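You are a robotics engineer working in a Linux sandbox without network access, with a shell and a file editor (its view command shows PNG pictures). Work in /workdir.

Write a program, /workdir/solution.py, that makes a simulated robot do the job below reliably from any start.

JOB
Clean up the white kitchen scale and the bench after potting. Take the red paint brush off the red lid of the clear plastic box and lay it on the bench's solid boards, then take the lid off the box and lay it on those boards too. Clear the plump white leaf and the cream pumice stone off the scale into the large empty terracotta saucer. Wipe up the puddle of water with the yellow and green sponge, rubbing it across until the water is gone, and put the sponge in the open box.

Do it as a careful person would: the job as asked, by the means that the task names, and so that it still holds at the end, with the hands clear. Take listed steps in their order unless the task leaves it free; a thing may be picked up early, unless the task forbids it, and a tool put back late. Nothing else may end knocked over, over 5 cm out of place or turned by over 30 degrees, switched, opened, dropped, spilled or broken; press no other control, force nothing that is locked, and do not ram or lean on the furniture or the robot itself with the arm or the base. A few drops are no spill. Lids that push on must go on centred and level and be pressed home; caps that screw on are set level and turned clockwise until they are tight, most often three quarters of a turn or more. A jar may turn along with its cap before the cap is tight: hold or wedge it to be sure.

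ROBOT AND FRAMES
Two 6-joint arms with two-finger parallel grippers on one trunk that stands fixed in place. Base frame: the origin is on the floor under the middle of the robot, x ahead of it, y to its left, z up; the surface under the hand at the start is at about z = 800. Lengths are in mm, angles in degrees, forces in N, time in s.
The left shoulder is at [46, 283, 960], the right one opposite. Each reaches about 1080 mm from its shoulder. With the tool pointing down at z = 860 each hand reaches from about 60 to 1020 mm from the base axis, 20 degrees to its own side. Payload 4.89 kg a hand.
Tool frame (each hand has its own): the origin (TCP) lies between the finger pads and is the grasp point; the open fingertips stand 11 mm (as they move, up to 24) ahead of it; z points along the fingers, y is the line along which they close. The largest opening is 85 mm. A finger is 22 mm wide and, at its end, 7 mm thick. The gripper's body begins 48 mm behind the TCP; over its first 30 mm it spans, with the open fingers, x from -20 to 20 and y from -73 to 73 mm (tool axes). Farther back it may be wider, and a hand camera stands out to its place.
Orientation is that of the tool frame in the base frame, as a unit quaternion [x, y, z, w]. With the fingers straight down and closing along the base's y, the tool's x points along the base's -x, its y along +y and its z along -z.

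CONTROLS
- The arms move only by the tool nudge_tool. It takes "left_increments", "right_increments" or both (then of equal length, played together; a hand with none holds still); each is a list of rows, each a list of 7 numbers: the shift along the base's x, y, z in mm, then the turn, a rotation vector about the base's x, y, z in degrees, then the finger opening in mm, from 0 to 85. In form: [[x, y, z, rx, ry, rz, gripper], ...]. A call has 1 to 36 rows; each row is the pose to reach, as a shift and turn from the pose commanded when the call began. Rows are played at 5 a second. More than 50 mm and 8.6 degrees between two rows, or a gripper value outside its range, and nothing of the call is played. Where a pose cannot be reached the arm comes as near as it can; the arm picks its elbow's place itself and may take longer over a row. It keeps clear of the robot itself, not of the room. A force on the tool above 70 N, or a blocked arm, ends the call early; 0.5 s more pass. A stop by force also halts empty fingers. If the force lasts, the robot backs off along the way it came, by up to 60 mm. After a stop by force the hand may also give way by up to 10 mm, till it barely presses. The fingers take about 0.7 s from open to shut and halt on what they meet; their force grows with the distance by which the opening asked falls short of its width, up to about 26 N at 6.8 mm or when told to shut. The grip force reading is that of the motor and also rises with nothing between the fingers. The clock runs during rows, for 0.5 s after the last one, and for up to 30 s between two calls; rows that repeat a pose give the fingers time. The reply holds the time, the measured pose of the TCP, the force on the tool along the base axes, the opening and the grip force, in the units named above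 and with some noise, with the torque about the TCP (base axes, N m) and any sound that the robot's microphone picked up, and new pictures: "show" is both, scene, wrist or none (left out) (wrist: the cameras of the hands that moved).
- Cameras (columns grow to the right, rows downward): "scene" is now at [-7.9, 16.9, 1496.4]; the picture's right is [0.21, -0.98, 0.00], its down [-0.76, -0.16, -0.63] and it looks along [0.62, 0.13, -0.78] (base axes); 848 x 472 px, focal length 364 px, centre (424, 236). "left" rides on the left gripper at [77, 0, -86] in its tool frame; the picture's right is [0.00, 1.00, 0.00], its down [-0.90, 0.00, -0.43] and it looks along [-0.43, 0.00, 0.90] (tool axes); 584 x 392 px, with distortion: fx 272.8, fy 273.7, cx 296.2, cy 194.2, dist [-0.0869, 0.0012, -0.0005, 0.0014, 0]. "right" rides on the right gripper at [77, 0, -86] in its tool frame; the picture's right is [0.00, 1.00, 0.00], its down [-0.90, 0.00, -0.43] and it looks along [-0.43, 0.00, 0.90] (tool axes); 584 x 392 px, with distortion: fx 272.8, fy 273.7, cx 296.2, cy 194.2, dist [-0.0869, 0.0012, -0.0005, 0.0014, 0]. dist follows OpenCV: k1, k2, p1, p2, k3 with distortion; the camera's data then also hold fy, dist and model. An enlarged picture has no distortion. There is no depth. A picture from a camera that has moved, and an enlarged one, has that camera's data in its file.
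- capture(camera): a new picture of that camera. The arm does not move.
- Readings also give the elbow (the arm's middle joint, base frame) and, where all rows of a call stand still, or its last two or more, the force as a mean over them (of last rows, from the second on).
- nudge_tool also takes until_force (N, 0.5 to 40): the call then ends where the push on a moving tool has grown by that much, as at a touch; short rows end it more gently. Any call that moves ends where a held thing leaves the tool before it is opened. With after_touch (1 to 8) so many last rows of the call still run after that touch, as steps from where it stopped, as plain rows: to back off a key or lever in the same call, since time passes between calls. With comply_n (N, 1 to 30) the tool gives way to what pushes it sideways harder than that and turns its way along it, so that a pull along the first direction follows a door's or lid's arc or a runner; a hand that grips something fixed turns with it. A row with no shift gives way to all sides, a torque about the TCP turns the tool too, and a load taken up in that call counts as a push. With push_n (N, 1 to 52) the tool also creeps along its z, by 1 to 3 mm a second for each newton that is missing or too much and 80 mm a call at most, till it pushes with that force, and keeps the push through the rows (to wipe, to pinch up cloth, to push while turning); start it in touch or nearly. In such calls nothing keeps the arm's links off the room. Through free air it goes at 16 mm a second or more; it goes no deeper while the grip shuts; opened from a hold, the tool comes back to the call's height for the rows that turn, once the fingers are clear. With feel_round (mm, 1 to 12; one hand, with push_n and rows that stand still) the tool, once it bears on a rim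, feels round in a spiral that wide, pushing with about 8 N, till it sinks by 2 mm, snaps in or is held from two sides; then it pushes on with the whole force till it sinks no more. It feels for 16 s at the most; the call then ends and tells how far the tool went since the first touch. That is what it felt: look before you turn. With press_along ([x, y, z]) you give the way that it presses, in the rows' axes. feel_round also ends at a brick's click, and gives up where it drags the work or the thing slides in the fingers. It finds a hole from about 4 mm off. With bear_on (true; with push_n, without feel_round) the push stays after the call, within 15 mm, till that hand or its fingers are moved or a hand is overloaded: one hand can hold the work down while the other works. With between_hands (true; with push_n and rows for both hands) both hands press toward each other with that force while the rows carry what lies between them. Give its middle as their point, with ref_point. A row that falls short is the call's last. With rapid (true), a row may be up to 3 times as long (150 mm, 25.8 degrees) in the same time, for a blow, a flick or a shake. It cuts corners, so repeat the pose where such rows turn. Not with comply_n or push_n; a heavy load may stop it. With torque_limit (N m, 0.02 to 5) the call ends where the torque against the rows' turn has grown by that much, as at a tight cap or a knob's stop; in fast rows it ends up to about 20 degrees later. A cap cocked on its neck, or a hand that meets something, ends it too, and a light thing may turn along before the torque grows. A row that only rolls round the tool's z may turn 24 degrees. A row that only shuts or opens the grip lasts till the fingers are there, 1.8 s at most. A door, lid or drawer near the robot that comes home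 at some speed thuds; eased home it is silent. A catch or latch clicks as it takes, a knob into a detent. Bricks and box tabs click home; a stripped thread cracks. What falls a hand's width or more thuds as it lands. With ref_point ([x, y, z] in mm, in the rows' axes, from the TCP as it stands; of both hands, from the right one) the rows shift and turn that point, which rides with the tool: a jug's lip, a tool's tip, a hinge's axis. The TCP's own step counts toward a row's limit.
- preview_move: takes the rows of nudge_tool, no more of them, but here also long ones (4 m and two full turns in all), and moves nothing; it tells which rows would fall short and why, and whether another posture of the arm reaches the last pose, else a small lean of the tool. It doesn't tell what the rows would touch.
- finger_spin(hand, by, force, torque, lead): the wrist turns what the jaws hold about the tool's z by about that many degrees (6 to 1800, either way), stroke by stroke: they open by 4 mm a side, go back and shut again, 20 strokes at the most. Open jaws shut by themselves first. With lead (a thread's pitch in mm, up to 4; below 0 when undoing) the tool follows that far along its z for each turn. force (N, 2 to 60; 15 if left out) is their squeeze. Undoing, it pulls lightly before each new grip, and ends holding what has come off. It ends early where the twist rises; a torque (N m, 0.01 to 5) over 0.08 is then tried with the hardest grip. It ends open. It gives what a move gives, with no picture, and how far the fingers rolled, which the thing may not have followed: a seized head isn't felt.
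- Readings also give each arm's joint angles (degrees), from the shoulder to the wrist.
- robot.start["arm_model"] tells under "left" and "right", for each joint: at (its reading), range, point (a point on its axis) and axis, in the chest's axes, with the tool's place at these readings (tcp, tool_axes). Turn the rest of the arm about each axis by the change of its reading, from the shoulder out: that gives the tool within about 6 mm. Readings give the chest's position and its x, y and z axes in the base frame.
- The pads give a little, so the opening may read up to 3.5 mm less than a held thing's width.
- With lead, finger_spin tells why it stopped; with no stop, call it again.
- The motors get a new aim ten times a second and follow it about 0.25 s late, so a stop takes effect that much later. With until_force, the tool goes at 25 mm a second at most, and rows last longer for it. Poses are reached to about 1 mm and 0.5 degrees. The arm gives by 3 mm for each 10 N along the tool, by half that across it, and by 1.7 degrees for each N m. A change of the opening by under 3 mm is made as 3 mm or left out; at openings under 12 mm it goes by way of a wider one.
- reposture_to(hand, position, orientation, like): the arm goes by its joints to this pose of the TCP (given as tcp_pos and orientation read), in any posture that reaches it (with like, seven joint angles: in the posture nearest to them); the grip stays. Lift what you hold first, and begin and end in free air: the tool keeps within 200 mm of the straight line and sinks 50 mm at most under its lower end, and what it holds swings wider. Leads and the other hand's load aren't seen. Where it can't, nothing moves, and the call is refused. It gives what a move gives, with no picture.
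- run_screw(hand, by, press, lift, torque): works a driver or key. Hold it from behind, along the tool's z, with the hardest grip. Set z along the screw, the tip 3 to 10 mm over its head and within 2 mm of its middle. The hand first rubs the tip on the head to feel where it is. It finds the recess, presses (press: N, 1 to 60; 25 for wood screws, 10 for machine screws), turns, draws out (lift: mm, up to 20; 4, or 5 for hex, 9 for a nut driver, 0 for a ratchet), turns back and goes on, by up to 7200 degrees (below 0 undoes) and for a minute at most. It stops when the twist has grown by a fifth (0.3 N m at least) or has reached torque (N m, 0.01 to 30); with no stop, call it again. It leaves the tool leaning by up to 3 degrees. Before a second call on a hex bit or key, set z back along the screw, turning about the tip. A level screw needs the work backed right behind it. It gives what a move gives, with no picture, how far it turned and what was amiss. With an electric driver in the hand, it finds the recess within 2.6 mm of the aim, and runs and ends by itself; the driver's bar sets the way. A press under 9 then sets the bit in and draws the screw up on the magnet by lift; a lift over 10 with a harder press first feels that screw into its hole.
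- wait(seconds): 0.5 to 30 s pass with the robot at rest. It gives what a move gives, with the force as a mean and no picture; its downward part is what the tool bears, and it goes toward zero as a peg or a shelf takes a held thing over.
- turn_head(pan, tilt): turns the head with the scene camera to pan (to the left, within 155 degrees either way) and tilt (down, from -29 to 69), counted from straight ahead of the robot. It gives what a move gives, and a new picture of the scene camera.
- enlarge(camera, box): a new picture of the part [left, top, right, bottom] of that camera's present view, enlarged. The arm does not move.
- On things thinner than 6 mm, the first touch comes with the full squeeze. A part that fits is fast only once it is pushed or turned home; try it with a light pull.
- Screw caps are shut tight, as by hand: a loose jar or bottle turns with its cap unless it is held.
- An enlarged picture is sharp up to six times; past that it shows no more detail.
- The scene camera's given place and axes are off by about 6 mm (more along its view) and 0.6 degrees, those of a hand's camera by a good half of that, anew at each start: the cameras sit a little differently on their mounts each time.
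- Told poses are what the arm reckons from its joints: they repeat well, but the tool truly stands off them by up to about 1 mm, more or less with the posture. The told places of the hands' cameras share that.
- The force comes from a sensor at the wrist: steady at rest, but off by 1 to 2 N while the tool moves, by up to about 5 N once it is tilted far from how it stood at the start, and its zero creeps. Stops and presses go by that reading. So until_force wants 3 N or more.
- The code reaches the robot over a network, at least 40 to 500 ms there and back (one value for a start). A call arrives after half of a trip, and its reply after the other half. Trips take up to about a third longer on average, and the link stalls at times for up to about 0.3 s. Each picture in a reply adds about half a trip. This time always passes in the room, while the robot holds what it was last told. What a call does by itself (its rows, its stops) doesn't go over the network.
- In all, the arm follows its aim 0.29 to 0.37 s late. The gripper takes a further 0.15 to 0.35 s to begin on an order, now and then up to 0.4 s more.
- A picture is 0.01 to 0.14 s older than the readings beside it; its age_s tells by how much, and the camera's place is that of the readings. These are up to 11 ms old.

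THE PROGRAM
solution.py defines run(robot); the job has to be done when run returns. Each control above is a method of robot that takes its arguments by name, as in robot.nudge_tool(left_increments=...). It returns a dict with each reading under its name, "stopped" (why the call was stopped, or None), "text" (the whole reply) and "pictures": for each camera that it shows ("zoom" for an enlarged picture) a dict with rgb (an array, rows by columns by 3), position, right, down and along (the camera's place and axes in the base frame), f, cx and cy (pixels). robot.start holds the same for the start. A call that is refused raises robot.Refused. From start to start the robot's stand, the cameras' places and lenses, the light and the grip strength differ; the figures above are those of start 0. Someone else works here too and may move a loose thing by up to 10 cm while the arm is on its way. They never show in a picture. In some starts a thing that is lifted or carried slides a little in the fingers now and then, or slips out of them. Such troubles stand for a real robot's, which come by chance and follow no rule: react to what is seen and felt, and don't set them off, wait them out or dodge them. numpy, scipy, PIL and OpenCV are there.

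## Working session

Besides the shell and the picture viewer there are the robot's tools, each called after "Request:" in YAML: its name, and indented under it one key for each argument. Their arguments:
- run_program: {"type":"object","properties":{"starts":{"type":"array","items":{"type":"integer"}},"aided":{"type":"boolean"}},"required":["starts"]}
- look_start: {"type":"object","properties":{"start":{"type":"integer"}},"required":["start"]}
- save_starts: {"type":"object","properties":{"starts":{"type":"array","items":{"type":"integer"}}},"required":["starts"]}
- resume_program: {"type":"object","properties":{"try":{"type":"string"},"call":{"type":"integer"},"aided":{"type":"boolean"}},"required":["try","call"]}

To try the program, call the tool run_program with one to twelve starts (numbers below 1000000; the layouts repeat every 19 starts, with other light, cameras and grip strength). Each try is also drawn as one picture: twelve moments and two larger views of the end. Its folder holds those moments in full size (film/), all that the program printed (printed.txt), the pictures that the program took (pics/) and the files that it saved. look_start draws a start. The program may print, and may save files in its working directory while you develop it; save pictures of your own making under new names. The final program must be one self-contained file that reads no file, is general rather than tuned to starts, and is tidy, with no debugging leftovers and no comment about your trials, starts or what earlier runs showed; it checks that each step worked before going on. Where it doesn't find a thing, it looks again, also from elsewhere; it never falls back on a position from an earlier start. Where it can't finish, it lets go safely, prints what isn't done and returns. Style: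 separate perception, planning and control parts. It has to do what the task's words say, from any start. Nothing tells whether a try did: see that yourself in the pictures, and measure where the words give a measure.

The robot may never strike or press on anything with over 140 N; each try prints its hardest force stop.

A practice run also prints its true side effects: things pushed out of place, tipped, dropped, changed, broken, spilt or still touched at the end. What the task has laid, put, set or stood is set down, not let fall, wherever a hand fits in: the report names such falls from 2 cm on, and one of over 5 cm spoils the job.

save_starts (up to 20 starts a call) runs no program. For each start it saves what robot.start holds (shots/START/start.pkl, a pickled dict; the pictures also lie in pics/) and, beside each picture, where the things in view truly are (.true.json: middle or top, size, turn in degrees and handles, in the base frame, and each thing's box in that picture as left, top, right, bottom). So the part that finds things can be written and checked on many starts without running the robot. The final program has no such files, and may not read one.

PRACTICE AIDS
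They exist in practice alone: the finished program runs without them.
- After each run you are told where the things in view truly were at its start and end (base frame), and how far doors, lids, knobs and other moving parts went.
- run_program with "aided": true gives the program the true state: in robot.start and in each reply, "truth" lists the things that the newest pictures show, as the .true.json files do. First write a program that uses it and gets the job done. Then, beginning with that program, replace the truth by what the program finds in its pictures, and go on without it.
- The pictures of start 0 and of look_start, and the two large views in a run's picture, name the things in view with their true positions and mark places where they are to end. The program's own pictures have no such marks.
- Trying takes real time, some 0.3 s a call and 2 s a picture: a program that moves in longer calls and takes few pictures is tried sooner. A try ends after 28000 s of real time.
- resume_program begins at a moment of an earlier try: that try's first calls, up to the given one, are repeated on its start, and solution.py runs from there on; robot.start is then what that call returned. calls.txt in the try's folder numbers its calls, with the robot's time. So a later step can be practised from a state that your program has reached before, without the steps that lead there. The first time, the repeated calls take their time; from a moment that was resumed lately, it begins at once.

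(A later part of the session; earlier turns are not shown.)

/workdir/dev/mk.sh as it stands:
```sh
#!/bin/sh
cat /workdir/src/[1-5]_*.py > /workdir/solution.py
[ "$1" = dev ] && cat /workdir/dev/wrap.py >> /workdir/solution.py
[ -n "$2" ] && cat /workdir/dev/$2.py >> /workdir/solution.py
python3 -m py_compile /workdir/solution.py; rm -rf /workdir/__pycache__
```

Request:
run_program:
  starts: [1020,1021,1022,1023,1024,1025,1026,1027]
  aided: true

```text
start 1020: the program ran to its end; ended at 204 s after 103 calls; force stops 0; side effects: sponge was laid on the spill, not wiped over it; picture: runs/038_start1020/film.png
truly, at the start (base frame, mm): paint brush middle [667.0, -265.0, 872.0], turned 11.0 degrees; potting bench top [760.0, -250.0, 800.0], turned -90.0 degrees; cuttings box middle [650.0, -250.0, 830.0], turned 1.0 degrees; cocoon plant leaf middle [691.0, 205.0, 823.0], turned -90.0 degrees; pot saucer middle [890.0, 170.0, 810.0], turned -90.0 degrees; pumice stone middle [692.0, 133.0, 829.0], turned -88.0 degrees; sponge middle [670.0, -50.0, 816.0]; lid middle [650.0, -250.0, 859.0], turned 1.0 degrees; kitchen scale tare button middle [584.0, 115.0, 819.0], slid to -0.0 (shut 0.0, open 2.0); kitchen scale middle [670.0, 170.0, 809.0], turned -90.0 degrees; tool drawer middle [716.0, -250.0, 705.0], slid to 0.0 (shut 0.0, open 320.0)
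truly, at the end (base frame, mm): paint brush middle [660.0, -550.0, 806.0], turned 0.0 degrees; potting bench top [760.0, -250.0, 800.0], turned -90.0 degrees; cuttings box middle [650.0, -248.0, 830.0], turned 1.0 degrees; cocoon plant leaf middle [691.0, 205.0, 823.0], turned -90.0 degrees; pot saucer middle [890.0, 170.0, 810.0], turned -90.0 degrees; pumice stone middle [692.0, 133.0, 829.0], turned -88.0 degrees; sponge middle [670.0, -50.0, 816.0]; lid middle [659.0, -378.0, 813.0], turned -3.0 degrees; shrivelled leaf middle [843.0, -482.0, 803.0], turned -55.0 degrees; tool drawer middle [716.0, -250.0, 705.0], slid to 0.0 (shut 0.0, open 320.0); cream glazed pot middle [875.0, -635.0, 858.0], turned -90.0 degrees; kitchen scale tare button middle [584.0, 115.0, 819.0], slid to -0.0 (shut 0.0, open 2.0); kitchen scale middle [670.0, 170.0, 809.0], turned -90.0 degrees; sprung prong of the tweezer spoon middle [675.0, -772.0, 805.0], turned to -0.0 degrees (shut 0.0, open 15.0); large terracotta pot middle [1058.0, -511.0, 849.0], turned -90.0 degrees
truly, parts that move: kitchen scale tare button slides from 0 (shut) to 2 (open) mm: -0 at the start, -0 to -0 on the way, -0 at the end; tool drawer slides from 0 (shut) to 320 (open) mm: 0 at the start, 0 to 0 on the way, 0 at the end; label drawer slides from 0 (shut) to 320 (open) mm: 0 at the start, 0 to 0 on the way, 0 at the end; sprung prong of the tweezer spoon turns from 0 (shut) to 15 (open) degrees: -0 at the start, -0 to -0 on the way, -0 at the end; cloth drawer slides from 0 (shut) to 320 (open) mm: 0 at the start, 0 to 0 on the way, 0 at the end
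FAKE SLIP brush 63 [667.0, -289.0, 874.0] 0.0 0
Setback: fake.
FAKE SLIP lid 81 [675.0, -324.0, 838.0] 10.0 41
Setback: fake.
[True, True, True]

start 1021: the program ran to its end; ended at 198 s after 103 calls; force stops 0; side effects: sponge was laid on the spill, not wiped over it; picture: runs/038_start1021/film.png
truly, at the start (base frame, mm): paint brush middle [667.0, -315.0, 872.0], turned 11.0 degrees; potting bench top [760.0, -300.0, 800.0], turned -90.0 degrees; cuttings box middle [650.0, -300.0, 830.0], turned 1.0 degrees; cocoon plant leaf middle [691.0, 155.0, 823.0], turned -90.0 degrees; pot saucer middle [890.0, 120.0, 810.0], turned -90.0 degrees; pumice stone middle [692.0, 83.0, 829.0], turned -88.0 degrees; sponge middle [670.0, -100.0, 816.0]; kitchen scale tare button middle [584.0, 65.0, 819.0], slid to -0.0 (shut 0.0, open 2.0); kitchen scale middle [670.0, 120.0, 809.0], turned -90.0 degrees; lid middle [650.0, -300.0, 859.0], turned 1.0 degrees; lid middle [900.0, 255.0, 894.0], turned -90.0 degrees; label drawer middle [717.0, 238.0, 705.0], slid to 0.0 (shut 0.0, open 320.0); fertiliser jar middle [900.0, 255.0, 849.0], turned -90.0 degrees
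truly, at the end (base frame, mm): paint brush middle [661.0, -599.0, 806.0], turned 1.0 degrees; potting bench top [760.0, -300.0, 800.0], turned -90.0 degrees; cuttings box middle [651.0, -304.0, 830.0], turned 0.0 degrees; cocoon plant leaf middle [691.0, 155.0, 823.0], turned -90.0 degrees; pot saucer middle [890.0, 120.0, 810.0], turned -90.0 degrees; pumice stone middle [692.0, 83.0, 829.0], turned -88.0 degrees; sponge middle [670.0, -100.0, 816.0]; lid middle [656.0, -438.0, 813.0], turned 0.0 degrees; shrivelled leaf middle [843.0, -532.0, 803.0], turned -55.0 degrees; tool drawer middle [716.0, -300.0, 705.0], slid to 0.0 (shut 0.0, open 320.0); cream glazed pot middle [875.0, -685.0, 858.0], turned -90.0 degrees; kitchen scale tare button middle [584.0, 65.0, 819.0], slid to -0.0 (shut 0.0, open 2.0); kitchen scale middle [670.0, 120.0, 809.0], turned -90.0 degrees; sprung prong of the tweezer spoon middle [675.0, -822.0, 805.0], turned to -0.0 degrees (shut 0.0, open 15.0); large terracotta pot middle [1058.0, -561.0, 849.0], turned -90.0 degrees
truly, parts that move: kitchen scale tare button slides from 0 (shut) to 2 (open) mm: -0 at the start, -0 to -0 on the way, -0 at the end; label drawer slides from 0 (shut) to 320 (open) mm: 0 at the start, 0 to 0 on the way, 0 at the end; tool drawer slides from 0 (shut) to 320 (open) mm: 0 at the start, 0 to 0 on the way, 0 at the end; sprung prong of the tweezer spoon turns from 0 (shut) to 15 (open) degrees: -0 at the start, -0 to -0 on the way, -0 at the end; cloth drawer slides from 0 (shut) to 320 (open) mm: 0 at the start, 0 to 0 on the way, 0 at the end
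FAKE SLIP brush 64 [667.0, -344.0, 874.0] 0.0 0
Setback: fake.
FAKE SLIP lid 31 [652.0, -309.0, 870.0] 1.0 11
Setback: fake.
[True, True, True]

start 1022: the program ran to its end; ended at 204 s after 103 calls; force stops 0; side effects: sponge was laid on the spill, not wiped over it; picture: runs/038_start1022/film.png
truly, at the start (base frame, mm): paint brush middle [717.0, -265.0, 872.0], turned 11.0 degrees; potting bench top [810.0, -250.0, 800.0], turned -90.0 degrees; cuttings box middle [700.0, -250.0, 830.0], turned 1.0 degrees; cocoon plant leaf middle [741.0, 205.0, 823.0], turned -90.0 degrees; pot saucer middle [940.0, 170.0, 810.0], turned -90.0 degrees; pumice stone middle [742.0, 133.0, 829.0], turned -88.0 degrees; sponge middle [720.0, -50.0, 816.0]; lid middle [700.0, -250.0, 859.0], turned 1.0 degrees; kitchen scale tare button middle [634.0, 115.0, 819.0], slid to -0.0 (shut 0.0, open 2.0); tool drawer middle [766.0, -250.0, 705.0], slid to 0.0 (shut 0.0, open 320.0); kitchen scale middle [720.0, 170.0, 809.0], turned -90.0 degrees
truly, at the end (base frame, mm): paint brush middle [711.0, -550.0, 806.0], turned 1.0 degrees; potting bench top [810.0, -250.0, 800.0], turned -90.0 degrees; cuttings box middle [699.0, -253.0, 830.0], turned 3.0 degrees; cocoon plant leaf middle [741.0, 205.0, 823.0], turned -90.0 degrees; pot saucer middle [940.0, 170.0, 810.0], turned -90.0 degrees; pumice stone middle [742.0, 133.0, 829.0], turned -88.0 degrees; sponge middle [720.0, -50.0, 816.0]; lid middle [709.0, -390.0, 813.0], turned 0.0 degrees; shrivelled leaf middle [893.0, -482.0, 803.0], turned -55.0 degrees; tool drawer middle [766.0, -250.0, 705.0], slid to 0.0 (shut 0.0, open 320.0); cream glazed pot middle [925.0, -635.0, 858.0], turned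 -90.0 degrees; kitchen scale tare button middle [634.0, 115.0, 819.0], slid to -0.0 (shut 0.0, open 2.0); kitchen scale middle [720.0, 170.0, 809.0], turned -90.0 degrees; sprung prong of the tweezer spoon middle [725.0, -772.0, 805.0], turned to -0.0 degrees (shut 0.0, open 15.0); large terracotta pot middle [1108.0, -511.0, 849.0], turned -90.0 degrees
truly, parts that move: kitchen scale tare button slides from 0 (shut) to 2 (open) mm: -0 at the start, -0 to -0 on the way, -0 at the end; tool drawer slides from 0 (shut) to 320 (open) mm: 0 at the start, 0 to 0 on the way, 0 at the end; label drawer slides from 0 (shut) to 320 (open) mm: 0 at the start, 0 to 0 on the way, 0 at the end; sprung prong of the tweezer spoon turns from 0 (shut) to 15 (open) degrees: -0 at the start, -0 to -0 on the way, -0 at the end; cloth drawer slides from 0 (shut) to 320 (open) mm: 0 at the start, 0 to 0 on the way, 0 at the end
FAKE SLIP brush 60 [717.0, -285.0, 874.0] 0.0 4
Setback: fake.
FAKE SLIP lid 87 [706.0, -330.0, 842.0] 14.0 47
Setback: fake.
[True, True, True]

start 1023: the program ran to its end; ended at 216 s after 103 calls; force stops 0; side effects: sponge was laid on the spill, not wiped over it; picture: runs/038_start1023/film.png
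truly, at the start (base frame, mm): paint brush middle [667.0, -315.0, 872.0], turned 11.0 degrees; cuttings box middle [650.0, -300.0, 830.0], turned 1.0 degrees; cocoon plant leaf middle [691.0, 155.0, 823.0], turned -90.0 degrees; pot saucer middle [890.0, 120.0, 810.0], turned -90.0 degrees; pumice stone middle [692.0, 83.0, 829.0], turned -88.0 degrees; sponge middle [670.0, -100.0, 816.0]; lid middle [650.0, -300.0, 859.0], turned 1.0 degrees; kitchen scale tare button middle [584.0, 65.0, 819.0], slid to -0.0 (shut 0.0, open 2.0); kitchen scale middle [670.0, 120.0, 809.0], turned -90.0 degrees; tool drawer middle [716.0, -300.0, 705.0], slid to 0.0 (shut 0.0, open 320.0)
truly, at the end (base frame, mm): paint brush middle [661.0, -600.0, 806.0], turned 1.0 degrees; potting bench top [760.0, -300.0, 800.0], turned -90.0 degrees; cuttings box middle [649.0, -301.0, 830.0], turned 2.0 degrees; cocoon plant leaf middle [691.0, 155.0, 823.0], turned -90.0 degrees; pot saucer middle [890.0, 120.0, 810.0], turned -90.0 degrees; pumice stone middle [692.0, 83.0, 829.0], turned -88.0 degrees; sponge middle [670.0, -100.0, 816.0]; lid middle [659.0, -439.0, 813.0], turned 0.0 degrees; shrivelled leaf middle [843.0, -532.0, 803.0], turned -55.0 degrees; tool drawer middle [716.0, -300.0, 705.0], slid to 0.0 (shut 0.0, open 320.0); cream glazed pot middle [875.0, -685.0, 858.0], turned -90.0 degrees; kitchen scale tare button middle [584.0, 65.0, 819.0], slid to -0.0 (shut 0.0, open 2.0); kitchen scale middle [670.0, 120.0, 809.0], turned -90.0 degrees; sprung prong of the tweezer spoon middle [675.0, -822.0, 805.0], turned to -0.0 degrees (shut 0.0, open 15.0); large terracotta pot middle [1058.0, -561.0, 849.0], turned -90.0 degrees
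truly, parts that move: kitchen scale tare button slides from 0 (shut) to 2 (open) mm: -0 at the start, -0 to -0 on the way, -0 at the end; tool drawer slides from 0 (shut) to 320 (open) mm: 0 at the start, 0 to 0 on the way, 0 at the end; label drawer slides from 0 (shut) to 320 (open) mm: 0 at the start, 0 to 0 on the way, 0 at the end; sprung prong of the tweezer spoon turns from 0 (shut) to 15 (open) degrees: -0 at the start, -0 to -0 on the way, -0 at the end; cloth drawer slides from 0 (shut) to 320 (open) mm: 0 at the start, 0 to 0 on the way, 0 at the end
FAKE SLIP brush 30 [668.0, -324.0, 873.0] 5.0 2
Setback: fake.
FAKE SLIP lid 93 [655.0, -386.0, 839.0] 9.0 43
Setback: fake.
[True, True, True]

start 1024: the program ran to its end; ended at 233 s after 113 calls; force stops 0; side effects: sponge was laid on the spill, not wiped over it; picture: runs/038_start1024/film.png
truly, at the start (base frame, mm): paint brush middle [717.0, -265.0, 872.0], turned 11.0 degrees; cuttings box middle [700.0, -250.0, 830.0], turned 1.0 degrees; cocoon plant leaf middle [741.0, 205.0, 823.0], turned -90.0 degrees; pot saucer middle [940.0, 170.0, 810.0], turned -90.0 degrees; pumice stone middle [742.0, 133.0, 829.0], turned -88.0 degrees; sponge middle [720.0, -50.0, 816.0]; lid middle [700.0, -250.0, 859.0], turned 1.0 degrees; kitchen scale tare button middle [634.0, 115.0, 819.0], slid to -0.0 (shut 0.0, open 2.0); kitchen scale middle [720.0, 170.0, 809.0], turned -90.0 degrees; tool drawer middle [766.0, -250.0, 705.0], slid to 0.0 (shut 0.0, open 320.0)
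truly, at the end (base frame, mm): paint brush middle [713.0, -551.0, 806.0], turned 1.0 degrees; potting bench top [810.0, -250.0, 800.0], turned -90.0 degrees; cuttings box middle [700.0, -249.0, 830.0], turned 1.0 degrees; cocoon plant leaf middle [741.0, 205.0, 823.0], turned -90.0 degrees; pot saucer middle [940.0, 170.0, 810.0], turned -90.0 degrees; pumice stone middle [742.0, 133.0, 829.0], turned -88.0 degrees; sponge middle [720.0, -50.0, 816.0]; lid middle [708.0, -389.0, 813.0], turned 1.0 degrees; shrivelled leaf middle [893.0, -482.0, 803.0], turned -55.0 degrees; tool drawer middle [766.0, -250.0, 705.0], slid to 0.0 (shut 0.0, open 320.0); cream glazed pot middle [925.0, -635.0, 858.0], turned -90.0 degrees; kitchen scale tare button middle [634.0, 115.0, 819.0], slid to -0.0 (shut 0.0, open 2.0); kitchen scale middle [720.0, 170.0, 809.0], turned -90.0 degrees; sprung prong of the tweezer spoon middle [726.0, -772.0, 805.0], turned to -0.0 degrees (shut 0.0, open 15.0); large terracotta pot middle [1108.0, -511.0, 849.0], turned -90.0 degrees
truly, parts that move: kitchen scale tare button slides from 0 (shut) to 2 (open) mm: -0 at the start, -0 to -0 on the way, -0 at the end; tool drawer slides from 0 (shut) to 320 (open) mm: 0 at the start, 0 to 0 on the way, 0 at the end; label drawer slides from 0 (shut) to 320 (open) mm: 0 at the start, 0 to 0 on the way, 0 at the end; sprung prong of the tweezer spoon turns from 0 (shut) to 15 (open) degrees: -0 at the start, -0 to -0 on the way, -0 at the end; cloth drawer slides from 0 (shut) to 320 (open) mm: 0 at the start, 0 to 0 on the way, 0 at the end
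FAKE SLIP brush 69 [711.0, -330.0, 806.0] 19.0 0
Setback: fake.
FAKE SLIP lid 26 [702.0, -273.0, 868.0] 2.0 15
Setback: fake.
[True, True, True]

start 1025: the program ran to its end; ended at 255 s after 113 calls; force stops 0; side effects: sponge was laid on the spill, not wiped over it; picture: runs/038_start1025/film.png
truly, at the start (base frame, mm): paint brush middle [717.0, -265.0, 872.0], turned 11.0 degrees; potting bench top [810.0, -250.0, 800.0], turned -90.0 degrees; cuttings box middle [700.0, -250.0, 830.0], turned 1.0 degrees; cocoon plant leaf middle [741.0, 205.0, 823.0], turned -90.0 degrees; pot saucer middle [940.0, 170.0, 810.0], turned -90.0 degrees; pumice stone middle [742.0, 133.0, 829.0], turned -88.0 degrees; sponge middle [720.0, -50.0, 816.0]; kitchen scale tare button middle [634.0, 115.0, 819.0], slid to -0.0 (shut 0.0, open 2.0); lid middle [700.0, -250.0, 859.0], turned 1.0 degrees; kitchen scale middle [720.0, 170.0, 809.0], turned -90.0 degrees
truly, at the end (base frame, mm): paint brush middle [711.0, -550.0, 806.0], turned 1.0 degrees; potting bench top [810.0, -250.0, 800.0], turned -90.0 degrees; cuttings box middle [701.0, -249.0, 830.0], turned 0.0 degrees; cocoon plant leaf middle [741.0, 205.0, 823.0], turned -90.0 degrees; pot saucer middle [940.0, 170.0, 810.0], turned -90.0 degrees; pumice stone middle [742.0, 133.0, 829.0], turned -88.0 degrees; sponge middle [720.0, -50.0, 816.0]; lid middle [708.0, -385.0, 808.0], turned 0.0 degrees; shrivelled leaf middle [893.0, -482.0, 803.0], turned -55.0 degrees; tool drawer middle [766.0, -250.0, 705.0], slid to 0.0 (shut 0.0, open 320.0); cream glazed pot middle [925.0, -635.0, 858.0], turned -90.0 degrees; kitchen scale tare button middle [634.0, 115.0, 819.0], slid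 to -0.0 (shut 0.0, open 2.0); kitchen scale middle [720.0, 170.0, 809.0], turned -90.0 degrees; sprung prong of the tweezer spoon middle [725.0, -772.0, 805.0], turned to -0.0 degrees (shut 0.0, open 15.0); large terracotta pot middle [1108.0, -511.0, 849.0], turned -90.0 degrees
truly, parts that move: kitchen scale tare button slides from 0 (shut) to 2 (open) mm: -0 at the start, -0 to -0 on the way, -0 at the end; label drawer slides from 0 (shut) to 320 (open) mm: 0 at the start, 0 to 0 on the way, 0 at the end; tool drawer slides from 0 (shut) to 320 (open) mm: 0 at the start, 0 to 0 on the way, 0 at the end; sprung prong of the tweezer spoon turns from 0 (shut) to 15 (open) degrees: -0 at the start, -0 to -0 on the way, -0 at the end; cloth drawer slides from 0 (shut) to 320 (open) mm: 0 at the start, 0 to 0 on the way, 0 at the end
FAKE SLIP brush 27 [718.0, -273.0, 873.0] 6.0 1
Setback: fake.
FAKE SLIP lid 70 [701.0, -379.0, 808.0] -4.0 180
Setback: fake.
[True, True, True]

start 1026: the program ran to its end; ended at 232 s after 103 calls; force stops 0; side effects: sponge was laid on the spill, not wiped over it; picture: runs/038_start1026/film.png
truly, at the start (base frame, mm): paint brush middle [667.0, -215.0, 872.0], turned 11.0 degrees; potting bench top [760.0, -200.0, 800.0], turned -90.0 degrees; cuttings box middle [650.0, -200.0, 830.0], turned 1.0 degrees; cocoon plant leaf middle [691.0, 255.0, 823.0], turned -90.0 degrees; pot saucer middle [890.0, 220.0, 810.0], turned -90.0 degrees; pumice stone middle [692.0, 183.0, 829.0], turned -88.0 degrees; sponge middle [670.0, 0.0, 816.0]; lid middle [650.0, -200.0, 859.0], turned 1.0 degrees; kitchen scale tare button middle [584.0, 165.0, 819.0], slid to -0.0 (shut 0.0, open 2.0); kitchen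 scale middle [670.0, 220.0, 809.0], turned -90.0 degrees
truly, at the end (base frame, mm): paint brush middle [662.0, -499.0, 806.0], turned 1.0 degrees; potting bench top [760.0, -200.0, 800.0], turned -90.0 degrees; cuttings box middle [650.0, -199.0, 830.0], turned 0.0 degrees; cocoon plant leaf middle [691.0, 255.0, 823.0], turned -90.0 degrees; pot saucer middle [890.0, 220.0, 810.0], turned -90.0 degrees; pumice stone middle [692.0, 183.0, 829.0], turned -88.0 degrees; sponge middle [670.0, 0.0, 816.0]; lid middle [656.0, -339.0, 813.0], turned 1.0 degrees; shrivelled leaf middle [843.0, -432.0, 803.0], turned -55.0 degrees; tool drawer middle [716.0, -200.0, 705.0], slid to 0.0 (shut 0.0, open 320.0); kitchen scale tare button middle [584.0, 165.0, 819.0], slid to -0.0 (shut 0.0, open 2.0); cream glazed pot middle [875.0, -585.0, 858.0], turned -90.0 degrees; kitchen scale middle [670.0, 220.0, 809.0], turned -90.0 degrees; sprung prong of the tweezer spoon middle [676.0, -722.0, 805.0], turned to -0.0 degrees (shut 0.0, open 15.0); large terracotta pot middle [1058.0, -461.0, 849.0], turned -90.0 degrees
truly, parts that move: kitchen scale tare button slides from 0 (shut) to 2 (open) mm: -0 at the start, -0 to -0 on the way, -0 at the end; sprung prong of the tweezer spoon turns from 0 (shut) to 15 (open) degrees: -0 at the start, -0 to -0 on the way, -0 at the end; label drawer slides from 0 (shut) to 320 (open) mm: 0 at the start, 0 to 0 on the way, 0 at the end; tool drawer slides from 0 (shut) to 320 (open) mm: 0 at the start, 0 to 0 on the way, 0 at the end; cloth drawer slides from 0 (shut) to 320 (open) mm: 0 at the start, 0 to 0 on the way, 0 at the end
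FAKE SLIP brush 63 [667.0, -243.0, 874.0] 0.0 0
Setback: fake.
FAKE SLIP lid 46 [653.0, -226.0, 867.0] 3.0 16
Setback: fake.
[True, True, True]

start 1027: the program ran to its end; ended at 246 s after 129 calls; force stops 0; side effects: sponge was laid on the spill, not wiped over it; picture: runs/038_start1027/film.png
truly, at the start (base frame, mm): paint brush middle [667.0, -265.0, 872.0], turned 11.0 degrees; potting bench top [760.0, -250.0, 800.0], turned -90.0 degrees; cuttings box middle [650.0, -250.0, 830.0], turned 1.0 degrees; cocoon plant leaf middle [691.0, 205.0, 823.0], turned -90.0 degrees; pot saucer middle [890.0, 170.0, 810.0], turned -90.0 degrees; pumice stone middle [692.0, 133.0, 829.0], turned -88.0 degrees; sponge middle [670.0, -50.0, 816.0]; kitchen scale middle [670.0, 170.0, 809.0], turned -90.0 degrees; kitchen scale tare button middle [584.0, 115.0, 819.0], slid to -0.0 (shut 0.0, open 2.0); lid middle [650.0, -250.0, 859.0], turned 1.0 degrees; lid middle [900.0, 305.0, 894.0], turned -90.0 degrees; fertiliser jar middle [900.0, 305.0, 849.0], turned -90.0 degrees; label drawer middle [717.0, 288.0, 705.0], slid to 0.0 (shut 0.0, open 320.0)
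truly, at the end (base frame, mm): paint brush middle [661.0, -550.0, 806.0], turned 2.0 degrees; potting bench top [760.0, -250.0, 800.0], turned -90.0 degrees; cuttings box middle [650.0, -249.0, 830.0], turned 0.0 degrees; cocoon plant leaf middle [691.0, 205.0, 823.0], turned -90.0 degrees; pot saucer middle [890.0, 170.0, 810.0], turned -90.0 degrees; pumice stone middle [692.0, 133.0, 829.0], turned -88.0 degrees; sponge middle [670.0, -50.0, 816.0]; lid middle [661.0, -389.0, 813.0], turned 1.0 degrees; shrivelled leaf middle [843.0, -482.0, 803.0], turned -55.0 degrees; tool drawer middle [716.0, -250.0, 705.0], slid to 0.0 (shut 0.0, open 320.0); cream glazed pot middle [875.0, -635.0, 858.0], turned -90.0 degrees; kitchen scale tare button middle [584.0, 115.0, 819.0], slid to -0.0 (shut 0.0, open 2.0); kitchen scale middle [670.0, 170.0, 809.0], turned -90.0 degrees; sprung prong of the tweezer spoon middle [675.0, -772.0, 805.0], turned to -0.0 degrees (shut 0.0, open 15.0); large terracotta pot middle [1058.0, -511.0, 849.0], turned -90.0 degrees
truly, parts that move: kitchen scale tare button slides from 0 (shut) to 2 (open) mm: -0 at the start, -0 to -0 on the way, -0 at the end; label drawer slides from 0 (shut) to 320 (open) mm: 0 at the start, 0 to 0 on the way, 0 at the end; tool drawer slides from 0 (shut) to 320 (open) mm: 0 at the start, 0 to 0 on the way, 0 at the end; sprung prong of the tweezer spoon turns from 0 (shut) to 15 (open) degrees: -0 at the start, -0 to -0 on the way, -0 at the end; cloth drawer slides from 0 (shut) to 320 (open) mm: 0 at the start, 0 to 0 on the way, 0 at the end
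FAKE SLIP brush 25 [667.0, -275.0, 873.0] 4.0 2
Setback: fake.
FAKE SLIP lid 60 [653.0, -283.0, 867.0] 1.0 21
Setback: fake.
Setback: the lid does not lie on its spot.
[True, True, True]
```

```bash
cd /workdir && sh dev/mk.sh && wc -l solution.py && cat src/1_geometry.py
```

```text
1440 solution.py
"""Clean up the kitchen scale and the potting bench.

The file has five parts: the things and their geometry, perception (pictures to poses),
planning (poses to spots, ways and strokes), control (arms and cameras) and the job.
Lengths are in mm and angles in degrees, in the robot's base frame.
"""
from dataclasses import dataclass, replace

import cv2
import numpy as np
from scipy import ndimage
from scipy.optimize import least_squares, minimize
from scipy.spatial.transform import Rotation

# ======================================================================================
# Things and geometry
# ======================================================================================

BENCH = 800.0               # height of its top
BENCH_FRONT = 500.0         # nothing that lies on it is nearer to the robot


def heading(yaw):
    """The level unit vector that points along yaw."""
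    return np.array([np.cos(np.radians(yaw)), np.sin(np.radians(yaw))])


def bearing(vector):
    return float(np.degrees(np.arctan2(vector[1], vector[0])))


def turned(points, yaw):
    """Points of the plane, turned about its origin."""
    return np.asarray(points) @ np.array([heading(yaw), heading(yaw + 90)])


def wrapped(angle, period, about=0.0):
    """The angle that is equivalent under the period and lies nearest to `about`."""
    return (angle - about + period / 2) % period - period / 2 + about


def at_height(points, z):
    points = np.asarray(points, float)
    return np.concatenate([points, np.full(points.shape[:-1] + (1,), z)], axis=-1)


def distance(a, b):
    return float(np.linalg.norm(np.subtract(a, b)))


def oblong(length, width, corner, along=0.0):
    """Outline of a rectangle with round corners, shifted `along` its length."""
    quarters = []
    for k, signs in enumerate([(1, 1), (-1, 1), (-1, -1), (1, -1)]):
        centre = np.multiply(signs, [length / 2 - corner, width / 2 - corner]) + [along, 0]
        quarters.append(centre + corner * heading(90 * k + np.linspace(5, 85, 9)).T)
    return np.vstack(quarters)


def ellipse(length, width):
    return heading(np.arange(0, 360, 10)).T * [length / 2, width / 2]


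@dataclass(frozen=True, eq=False)
class Shape:
    """A convex body of one colour, given by outlines at heights over its foot."""
    name: str
    colour: str
    layers: tuple           # (outline, height) pairs, the widest outline first
    period: float = 180.0   # it looks the same after this turn; 0 if it is round
    marks: tuple = ()       # (outline, colour) pairs of further parts that must be seen
    extent: object = None   # the whole thing's outline, where it is more than the body
    rim: float = 0.0        # width of the band that shows the colour, if the inside does not
    pale: bool = False      # its colour is faint, so the shade round it must be seen as well
    tall: bool = False      # its sides widen its picture

    @property
    def outline(self):
        return self.layers[0][0] if self.extent is None else self.extent

    @property
    def height(self):
        return max(z for _, z in self.layers)

    @property
    def corners(self):
        return np.vstack([at_height(outline, z) for outline, z in self.layers])


LID = Shape("lid", "red", ((oblong(170, 98, 25), 10), (oblong(165, 93, 23), 17),
                           (oblong(170, 98, 25), 0)))
BOX = Shape("box", "clear", ((oblong(162, 90, 22), 61), (oblong(148, 76, 18), 0)), rim=6)
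SPONGE, *STANDING_SPONGES = (
    Shape("sponge", "sponge", ((oblong(*foot, 6), height), (oblong(*foot, 6), 1)), tall=True)
    for foot, height in (((90, 60), 32), ((90, 32), 60), ((60, 32), 90)))
SCALE = Shape("scale", "white", ((oblong(220, 170, 15), 18), (oblong(220, 170, 15), 4)))
SAUCER = Shape("saucer", "terracotta", ((ellipse(135, 135), 20), (ellipse(116, 116), 0)), 0)
LEAF = Shape("leaf", "leaf", ((ellipse(47, 11), 5.5), (ellipse(28, 6), 10), (ellipse(28, 6), 1)),
             pale=True)
STONE = Shape("stone", "stone",
              ((ellipse(29, 29), 12), (ellipse(22, 22), 22), (ellipse(22, 22), 1)), period=0)
# The brush's origin is the middle of its ferrule; its yaw points to the bristles.
BRUSH = Shape("brush", "black", ((oblong(37, 38, 2, 32), 11), (oblong(37, 38, 2, 32), 3)), 360,
              marks=((oblong(18, 30, 2), "steel"), (oblong(60, 12, 2, -50), "red")),
              extent=oblong(165, 38, 4, -31))

LID_ON_BOX = BENCH + 51     # height of the lid's skirt on the box, and on the bench
LID_ON_BENCH = BENCH + 5
FLOOR_THICKNESS = 4         # of the box and of the saucer


@dataclass(frozen=True, eq=False)
class Thing:
    """A shape at a place; z is the height of its foot, and a tilt raises its right side."""
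    shape: Shape
    xy: np.ndarray
    yaw: float
    z: float
    score: float = 1.0
    tilt: float = 0.0

    @property
    def top(self):
        return self.z + self.shape.height

    def point(self, along, across=0.0):
        return self.xy + turned([along, across], self.yaw)

    def placed(self, points):
        """Base-frame places of points that are given in the thing's own axes."""
        rotation = Rotation.from_euler("ZX", [self.yaw, -self.tilt], degrees=True)
        return at_height(self.xy, self.z) + rotation.apply(points)

    def moved(self, shift):
        return replace(self, xy=self.xy + shift)

    def facing(self, yaw):
        """The thing on the same ground, turned end for end if that brings it nearer to yaw."""
        middle, yaw = self.shape.outline.mean(axis=0), wrapped(self.yaw, 180, yaw)
        return replace(self, xy=self.point(*middle) - turned(middle, yaw), yaw=yaw)

    def outline(self, margin=0.0):
        outline = self.shape.outline
        middle, half = outline.mean(axis=0), np.ptp(outline, axis=0) / 2
        grown = middle + (outline - middle) * (1 + margin / half)
        return (self.xy + turned(grown, self.yaw)).astype(np.float32)

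    def covers(self, xy, margin=0.0):
        """Whether a place, or any of several, lies within the outline and a margin."""
        outline = self.outline()
        return any(cv2.pointPolygonTest(outline, tuple(place), True) > -margin
                   for place in np.reshape(xy, (-1, 2)).astype(float))

    def meets(self, other, margin):
        return cv2.intersectConvexConvex(self.outline(margin), other.outline())[0] > 0


def tool_rotation(yaw, pitch):
    """Fingers down at pitch 0; a positive pitch leans them toward yaw, across which they close."""
    return Rotation.from_euler("ZY", [yaw, 180 - pitch], degrees=True)


def tip_lead(opening):
    """How far the fingertips stand ahead of the TCP."""
    return float(np.interp(opening, [0, 20, 40, 60, 85], [24.5, 24.6, 22.8, 19.4, 11.3]))


CAMERA_HOUSING = np.array([(x, y, z) for x in (55, 76, 97) for y in (-24, 0, 24)
                           for z in (-75, -108)])


def finger_sections(opening):
    """Corners of cross sections from the fingertips to the gripper's body, in the tool's axes."""
    inner, tip = opening / 2, tip_lead(opening)
    sections = [(11, inner, inner + 9, tip), (13, inner, inner + 19, tip - 36),
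                (20, inner - 5, 73, -48), (30, 0, 73, -62)]
    return np.array([[[(x, side * y, z) for x in (-half, half) for y in (near, far)]
                      for half, near, far, z in sections] for side in (-1, 1)])
```

```bash
cd /workdir && cat src/2_perception.py
```

```text
# ======================================================================================
# Perception
# ======================================================================================

MIN_SCORE, SURE_SCORE = 0.4, 0.68


def ramp(values, low, high):
    return np.clip((values - low) / (high - low), 0, 1).astype(np.float32)


def sample(image, pixels):
    return ndimage.map_coordinates(image, [pixels[..., 1], pixels[..., 0]], order=1)


def disc(radius):
    return cv2.getStructuringElement(cv2.MORPH_ELLIPSE, (2 * radius + 1, 2 * radius + 1))


def largest_patch(mask):
    labels, count = ndimage.label(mask)
    return labels == 1 + np.argmax(np.bincount(labels.ravel())[1:]) if count else mask


def maximise(function, start, steps):
    simplex = np.add(start, np.vstack([np.zeros(len(start)), np.diag(steps)]))
    options = {"initial_simplex": simplex, "xatol": 0.05, "fatol": 1.0}
    return minimize(lambda x: -function(x), start, method="Nelder-Mead", options=options).x


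class View:
    """A picture and its camera. Its tones are log green, log(red/green) and log(blue/green)."""

    def __init__(self, picture):
        self.lens = picture
        self.eye = np.array(picture["position"], float)
        self.axes = np.array([picture["right"], picture["down"], picture["along"]], float)
        rgb = cv2.GaussianBlur(np.asarray(picture["rgb"], np.float32), (0, 0), 0.6)
        red, green, blue = np.moveaxis(np.log(rgb + 4), -1, 0)
        self.tones = np.dstack([green, red - green, blue - green])
        self.open = np.ones(green.shape, np.float32)
        self.glare = ramp(rgb[..., 0], 244, 252)    # where the red is near the end of its range

    def project(self, points):
        """Pixels of base-frame points; far outside the picture for those out of view."""
        x, y, depth = np.moveaxis((points - self.eye) @ self.axes.T, -1, 0)
        x, y = x / np.maximum(depth, 1.0), y / np.maximum(depth, 1.0)
        r2 = np.minimum(x * x + y * y, 2.5)
        k1, k2, p1, p2, k3 = self.lens.get("dist", np.zeros(5))
        radial = 1 + r2 * (k1 + r2 * (k2 + r2 * k3))
        u = x * (radial + 2 * (p1 * y + p2 * x)) + p2 * r2
        v = y * (radial + 2 * (p1 * y + p2 * x)) + p1 * r2
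        pixels = np.stack([self.lens["cx"] + self.lens["f"] * u,
                           self.lens["cy"] + self.lens.get("fy", self.lens["f"]) * v], axis=-1)
        return np.clip(pixels, -5000, 5000)

    def cast(self, points, z):
        """Where the lines of sight through points cross a height."""
        rays = points - self.eye
        return self.eye[:2] + rays[:, :2] * (z - self.eye[2]) / rays[:, 2:]

    def count_from(self, wood_tint):
        """Make the tones relative to the wood, which takes out exposure and colour cast."""
        self.tones[..., 1:] -= wood_tint
        light, red, blue = np.moveaxis(self.tones, -1, 0)
        # In a glare the red is cut off; between wood and grey it can be told from the blue.
        red += self.glare * np.maximum(np.minimum(-0.7 * blue, 0) - red, 0)
        woody = (np.abs(self.tones[..., 1:]).max(axis=-1) < 0.05) & (light > np.median(light) - 0.4)
        light -= np.median(light[woody]) if woody.mean() > 0.03 else np.percentile(light, 70)

    def hide(self, mask):
        self.open[cv2.dilate(mask.astype(np.uint8), disc(4)) > 0] = 0

    def hide_gripper(self, tcp, rotation, opening):
        mask = np.zeros(self.open.shape, np.uint8)
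        for finger in finger_sections(opening):
            for pair in zip(finger, finger[1:]):
                pixels = self.project(tcp + rotation.apply(np.vstack(pair)))
                cv2.fillConvexPoly(mask, cv2.convexHull(pixels.astype(np.int32)), 1)
        self.hide(mask)


class Plan:
    """A view as seen from straight above, true to scale at height z; columns run along x."""

    def __init__(self, view, centre, radius, z, cell):
        ticks = np.arange(-int(radius / cell), int(radius / cell) + 1) * cell
        self.cell, self.z = cell, z
        self.xy = np.dstack(np.meshgrid(centre[0] + ticks, centre[1] + ticks))
        pixels = view.project(at_height(self.xy, z)).astype(np.float32)
        self.tones = cv2.remap(view.tones, pixels, None, cv2.INTER_LINEAR)
        self.seen = cv2.remap(view.open, pixels, None, cv2.INTER_LINEAR) > 0.99

    def pixels(self, xy):
        return (xy - self.xy[0, 0]) / self.cell

    def blurred(self, image, sigma):
        weight = self.seen.astype(np.float32)
        return (cv2.GaussianBlur(image * weight, (0, 0), sigma / self.cell)
                / (cv2.GaussianBlur(weight, (0, 0), sigma / self.cell) + 1e-4))

    def filled(self, image):
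        """An image in which each unseen cell repeats the nearest seen one."""
        return image[tuple(ndimage.distance_transform_edt(~self.seen, return_distances=False,
                                                          return_indices=True))]

    def surroundings(self, image, size):
        """The median of an image over a square of that size round each cell."""
        stride = max(1, int(size / self.cell / 13))
        coarse = self.filled(image)[::stride, ::stride]
        coarse = ndimage.median_filter(coarse, int(size / self.cell / stride) | 1)
        return cv2.resize(coarse, image.shape[::-1], interpolation=cv2.INTER_LINEAR)

    def mask(self, outline):
        mask = np.zeros(self.seen.shape, np.uint8)
        return cv2.fillConvexPoly(mask, np.round(self.pixels(outline)).astype(np.int32), 1) > 0

    def stamp(self, outline, reach):
        """An outline round the origin as a filter kernel that reaches so far."""
        half = int(reach / self.cell) + 1
        size = 2 * half + 1
        corners = np.round((outline / self.cell + half) * 5 + 2).astype(np.int32)
        fine = cv2.fillConvexPoly(np.zeros((5 * size, 5 * size), np.float32), corners, 1)
        return cv2.resize(fine, (size, size), interpolation=cv2.INTER_AREA)

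    def mean_under(self, image, kernel):
        """Mean of the seen part under the kernel; it fades where little of it is seen."""
        seen = self.seen.astype(np.float32)
        total, count = (cv2.filter2D(layer, -1, kernel, borderType=cv2.BORDER_CONSTANT)
                        for layer in (image * seen, seen))
        return total / np.maximum(count, 0.4 * kernel.sum())

    def enclosure(self, image, inside, outside):
        """1 where the image is full under the one kernel and empty under the other."""
        full, empty = self.mean_under(image, inside), self.mean_under(1 - image, outside)
        return np.maximum(full + empty - 1, 0)


def wood_tint(view, centre):
    """The commonest tint on the bench round a place, which is that of its boards."""
    plan = Plan(view, centre, 350, BENCH, 5)
    glare = sample(view.glare, view.project(at_height(plan.xy, BENCH)))
    tones = plan.tones[plan.seen & (glare < 0.5)]
    tints = tones[tones[:, 0] > np.percentile(tones[:, 0], 40), 1:]
    tint = np.median(tints, axis=0)
    for _ in range(5):
        tint = np.median(tints[np.abs(tints - tint).max(axis=1) < 0.07], axis=0)
    return tint


def mount_error(view, tcp, rotation):
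    """A hand camera's true offset in the tool's axes, from the edges of the open fingers."""
    corners = np.array([[8, 49, 10], [8, 43, 10], [-11, 43, 10], [-11, 43, -15]])
    share = np.linspace(0.12, 0.88, 9)[:, None]
    edges = np.array([[(a + (b - a) * share) * [1, side, 1] for a, b in zip(corners, corners[1:])]
                      for side in (-1, 1)])
    green = np.exp(view.tones[..., 0])
    green = np.minimum(green / np.percentile(green, 70), 0.75)

    def contrast(offset, image):
        pixels = view.project(tcp + (edges - offset) @ rotation.as_matrix().T)
        run = pixels[:, :, -1:] - pixels[:, :, :1]
        run /= np.linalg.norm(run, axis=-1, keepdims=True)
        outward = run[..., ::-1] * [[[[1, -1]]], [[[-1, 1]]]]
        return np.mean(sample(image, pixels + outward) - sample(image, pixels - outward))

    soft = cv2.GaussianBlur(green, (0, 0), 3)
    ticks = np.arange(-12, 12.1, 1.5)
    start = max(((x, y, z) for x in ticks for y in ticks for z in (-5, 0, 5)),
                key=lambda offset: contrast(offset, soft))
    sharp = cv2.GaussianBlur(green, (0, 0), 0.8)
    return maximise(lambda offset: contrast(offset, sharp), start, [1.5, 1.5, 1.5])


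def sponge_colour(tones):
    _, red, blue = np.moveaxis(tones, -1, 0)
    green = ramp(-red, 0.12, 0.34) * ramp(-blue, -0.1, 0.05)
    yellow = ramp(-blue, 0.2, 0.58) * ramp(-red, -0.45, -0.3)
    return np.maximum(green, yellow)


def pale_colour(plan, colour):
    """The leaf is a little cooler in tint than the scale; the stone is between scale and wood."""
    light, red, blue = np.moveaxis(plan.tones, -1, 0)
    cool = plan.blurred(blue - red, 0.8)
    ground = plan.surroundings(cool, 60)
    broad = cv2.morphologyEx(plan.filled(cool), cv2.MORPH_OPEN, disc(int(17 / plan.cell)))
    cooler = cool - np.maximum(ground, broad + 0.01)
    if colour == "leaf":
        tint = ramp(cooler, 0.005, 0.025) * ramp(cool, 0.06, 0.12) * ramp(cool, 0.45, 0.35)
    else:
        apart = np.where(ground < 0.05, cooler, ground - cool)
        tint = ramp(apart, 0.015, 0.04) * ramp(cool, -0.03, 0.02) * ramp(cool, 0.19, 0.15)
    on_terracotta = ramp(ground, -0.3, -0.5) * ramp(cool, -0.6, -0.2)
    near_print = cv2.dilate(ramp(-red - blue, 0.3, 0.5) * ramp(-red, 0.2, 0.3) * plan.seen,
                            disc(int(12 / plan.cell)))
    return np.maximum(tint, on_terracotta) * ramp(light, -1.1, -0.8) * (1 - near_print)


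def evidence(plan, colour):
    """How well each cell of a plan has the colour, from 0 to 1."""
    if colour in ("leaf", "stone"):
        return pale_colour(plan, colour)
    if colour == "sponge":
        return sponge_colour(plan.tones)
    light, red, blue = np.moveaxis(plan.tones, -1, 0)
    grey = ramp(blue - red, 0.45, 0.35)
    return {
        "red": ramp(red, 0.1, 0.6) * ramp(blue, -0.45, -0.25),
        "terracotta": ramp(red, 0.1, 0.5) * ramp(blue, -0.1, -0.35),
        "white": ramp(blue - red, 0.03, 0.12) * grey * ramp(light, -0.6, -0.3),
        "clear": ramp(blue - red, 0.005, 0.085) * ramp(light, -1.0, -0.6),
        "steel": ramp(blue - red, -0.1, 0.05) * grey * ramp(light, -1.3, -0.9),
        "black": ramp(light + np.maximum(red, 0), -0.6, -1.3) * ramp(red, -0.45, -0.3),
    }[colour]


def match_shape(view, shape, z, near, radius, yaws):
    """The pose within the radius at which the shape's outline best encloses its colour."""
    body, level = shape.layers[0]
    width = np.ptp(body, axis=0).min()
    border = np.clip(width / 4, 5, 14)
    bodies = [silhouette(view, Thing(shape, near, yaw, z), z + level)[0] - near if shape.tall
              else turned(body, yaw) for yaw in yaws]
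    reach = np.linalg.norm(np.vstack([shape.outline, *bodies]), axis=1).max() + border
    plan = Plan(view, near, radius + reach, z + level, np.clip(min(width / 15, radius / 50), 1, 5))
    images = {colour: evidence(plan, colour) for _, colour in ((body, shape.colour), *shape.marks)}
    light = plan.tones[..., 0]
    raised = ramp(plan.blurred(light, 1.5) - plan.blurred(light, 10), -0.04, 0.02)
    allowed = (np.linalg.norm(plan.xy - near, axis=-1) <= radius) & (plan.xy[..., 0] > BENCH_FRONT)
    best = Thing(shape, np.array(near), 0.0, z, 0.0)
    for yaw, body in zip(yaws, bodies):
        inside = plan.stamp(body, reach)
        outside = cv2.dilate(inside, disc(int(round(border / plan.cell)))) - inside
        if shape.rim:
            inside -= cv2.erode(inside, disc(int(round(shape.rim / plan.cell))))
        scores = plan.enclosure(images[shape.colour], inside, outside)
        if shape.pale:
            crown = plan.stamp(turned(shape.layers[1][0], yaw), reach)
            scores *= ramp(plan.enclosure(raised, crown, outside), 0.1, 0.5)
        for outline, colour in shape.marks:
            mark = plan.stamp(turned(outline, yaw), reach)
            scores *= 0.25 + 0.75 * plan.mean_under(images[colour], mark)
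        cell = np.unravel_index(np.argmax(scores * allowed), scores.shape)
        if scores[cell] > best.score:
            best = Thing(shape, plan.xy[cell], float(yaw), z, float(scores[cell]))
    return best


def silhouette(view, thing, level):
    """Points along the edge of a thing as the view shows it at a level, and their normals."""
    flat = view.cast(thing.placed(thing.shape.corners), level)
    hull = flat[cv2.convexHull(flat.astype(np.float32), returnPoints=False)[:, 0]]
    hull = np.vstack([hull, hull[:1]])
    way = np.r_[0, np.cumsum(np.linalg.norm(np.diff(hull, axis=0), axis=1))]
    stations = np.linspace(0, way[-1], 240, endpoint=False)
    edge = np.stack([np.interp(stations, way, hull[:, axis]) for axis in (0, 1)], axis=-1)
    run = np.roll(edge, -1, axis=0) - np.roll(edge, 1, axis=0)
    return edge, run[:, ::-1] * [1, -1] / np.linalg.norm(run, axis=1)[:, None]


def fit_edges(view, thing):
    """Refine a pose until the thing's silhouette lies on the edges of its colour."""
    body, level = thing.shape.layers[0]
    reach = np.linalg.norm(body, axis=1).max()
    plan = Plan(view, thing.xy, reach + 50, thing.z + level, 0.7)
    image = evidence(plan, thing.shape.colour)
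    trusted = cv2.erode(plan.seen.astype(np.float32), disc(4))
    sharpest = np.clip(reach / 40, 1, 1.5)

    def posed(pose):
        return replace(thing, xy=np.array(pose[:2]), yaw=float(pose[2]))

    def contrast(pose, smooth, sigma):
        edge, outward = silhouette(view, posed(pose), plan.z)
        step = (sample(smooth, plan.pixels(edge - sigma * outward))
                - sample(smooth, plan.pixels(edge + sigma * outward)))
        return np.mean(step * sample(trusted, plan.pixels(edge)))

    pose = [*thing.xy, thing.yaw]
    for sigma in (2.5 * sharpest, sharpest):
        smooth = plan.blurred(image, sigma)
        pose = maximise(lambda trial: contrast(trial, smooth, sigma), pose, [sigma, sigma, 3])
    return posed(pose)


def locate(view, shape, z, near, radius):
    """Find a shape that stands at a height, within the radius of a place; or None."""
    rough = match_shape(view, shape, z, near, radius, np.arange(0, max(shape.period, 1), 7.5))
    if rough.score < MIN_SCORE / 2:
        return None
    fine = fit_edges(view, rough)
    score = match_shape(view, shape, z, fine.xy, 1.0, [fine.yaw]).score
    yaw = wrapped(fine.yaw, shape.period) if shape.period else 0.0
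    return Thing(shape, fine.xy, yaw, z, score) if score >= MIN_SCORE else None


def locate_tilted_lid(view, near, box):
    """Fit a lid that is tilted about its length to the largest red patch; a steep one faces
    away from the box off which it slid. None if no lid fits."""
    plan = Plan(view, near, 240, BENCH + 50, 1.0)
    patch = largest_patch((evidence(plan, LID.colour) > 0.5) & plan.seen)
    if patch.sum() < 1500:
        return None
    cells, ways = plan.xy[patch], heading(np.arange(0, 360, 10))
    reach, farthest = (cells @ ways).max(axis=0), (cells @ ways).argmax(axis=0)
    in_sight = cv2.erode(plan.seen.astype(np.uint8), disc(3), borderValue=0)[patch][farthest] > 0

    def posed(pose):
        return Thing(LID, pose[:2], pose[2], pose[3], tilt=pose[4])

    def misfit(pose):
        excess = (view.cast(posed(pose).placed(LID.corners), plan.z) @ ways).max(axis=0) - reach
        return np.where(in_sight, excess, np.minimum(excess, 0))

    middle, length = cells.mean(axis=0), bearing(np.linalg.eigh(np.cov(cells.T))[1][:, 1])
    yaw = wrapped(length, 180, bearing(box.xy - middle) + 90)
    bounds = [-np.inf] * 3 + [BENCH - 10, -40], [np.inf] * 3 + [BENCH + 90, 95]
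    best = min((least_squares(misfit, [*middle, yaw, plan.z, tilt], bounds=bounds)
                for tilt in (-15, 15, 45, 85)), key=lambda fit: fit.cost)
    if best.fun.std() > 2 or in_sight.mean() < 0.7:
        return None
    lid = posed(best.x)
    return lid if lid.tilt >= 0 else replace(lid, yaw=lid.yaw + 180, tilt=-lid.tilt)


@dataclass(frozen=True, eq=False)
class Puddle:
    cells: np.ndarray       # places that it wets
    area: float

    @property
    def xy(self):
        return (self.cells.min(axis=0) + self.cells.max(axis=0)) / 2


def hide_things(plan, view, things):
    for thing in things:
        whole = replace(thing.shape, layers=((thing.shape.outline, 0),
                                             (thing.shape.outline, thing.shape.height)))
        edge, outward = silhouette(view, replace(thing, shape=whole), plan.z)
        plan.seen &= ~plan.mask(edge + 12 * outward)


def wetness(plan):
    """Wet boards are greyer and darker than the dry ones round them; about 1 under water."""
    light, red, blue = np.moveaxis(plan.tones, -1, 0)
    plan.seen &= (np.abs(red) < 0.15) & (np.abs(blue) < 0.2) & (light > -0.7)
    greyer, darker = (plan.surroundings(tone, 170) - plan.blurred(tone, 3) for tone in (red, light))
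    return greyer / 0.05 * ramp(darker, 0.0, 0.08) * plan.seen


def find_puddle(view, near, radius, things):
    """The largest wet patch on the bare boards, or None."""
    plan = Plan(view, near, radius + 80, BENCH, 2)
    hide_things(plan, view, things)
    if not plan.seen.any():
        return None
    wet = (wetness(plan) > 0.5) & (plan.xy[..., 0] > BENCH_FRONT)
    wet = cv2.morphologyEx(wet.astype(np.uint8), cv2.MORPH_OPEN, disc(2))
    boards = bare_boards(plan)
    labels, count = ndimage.label(wet)
    best = None
    for label in range(1, count + 1):
        patch = labels == label
        puddle = Puddle(plan.xy[patch], patch.sum() * plan.cell ** 2)
        if puddle.area < (best.area if best else 120) or distance(puddle.xy, near) > radius:
            continue
        inner, outer = (cv2.dilate(patch.astype(np.uint8), disc(r)) > 0 for r in (5, 14))
        if boards[outer & ~inner].mean() > 0.6:
            best = puddle
    return best


def bare_boards(plan):
    """Where a plan shows smooth wood, seams and specks apart."""
    size = int(12 / plan.cell) | 1
    light, red, blue = np.moveaxis(ndimage.median_filter(plan.tones, (size, size, 1)), -1, 0)
    rough = cv2.morphologyEx(light, cv2.MORPH_GRADIENT, disc(max(1, int(4 / plan.cell)))) > 0.14
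    return (plan.seen & ~rough & (np.abs(light) < 0.5) & (np.abs(red) < 0.09)
            & (blue > -0.14) & (blue - red < 0.1))
```

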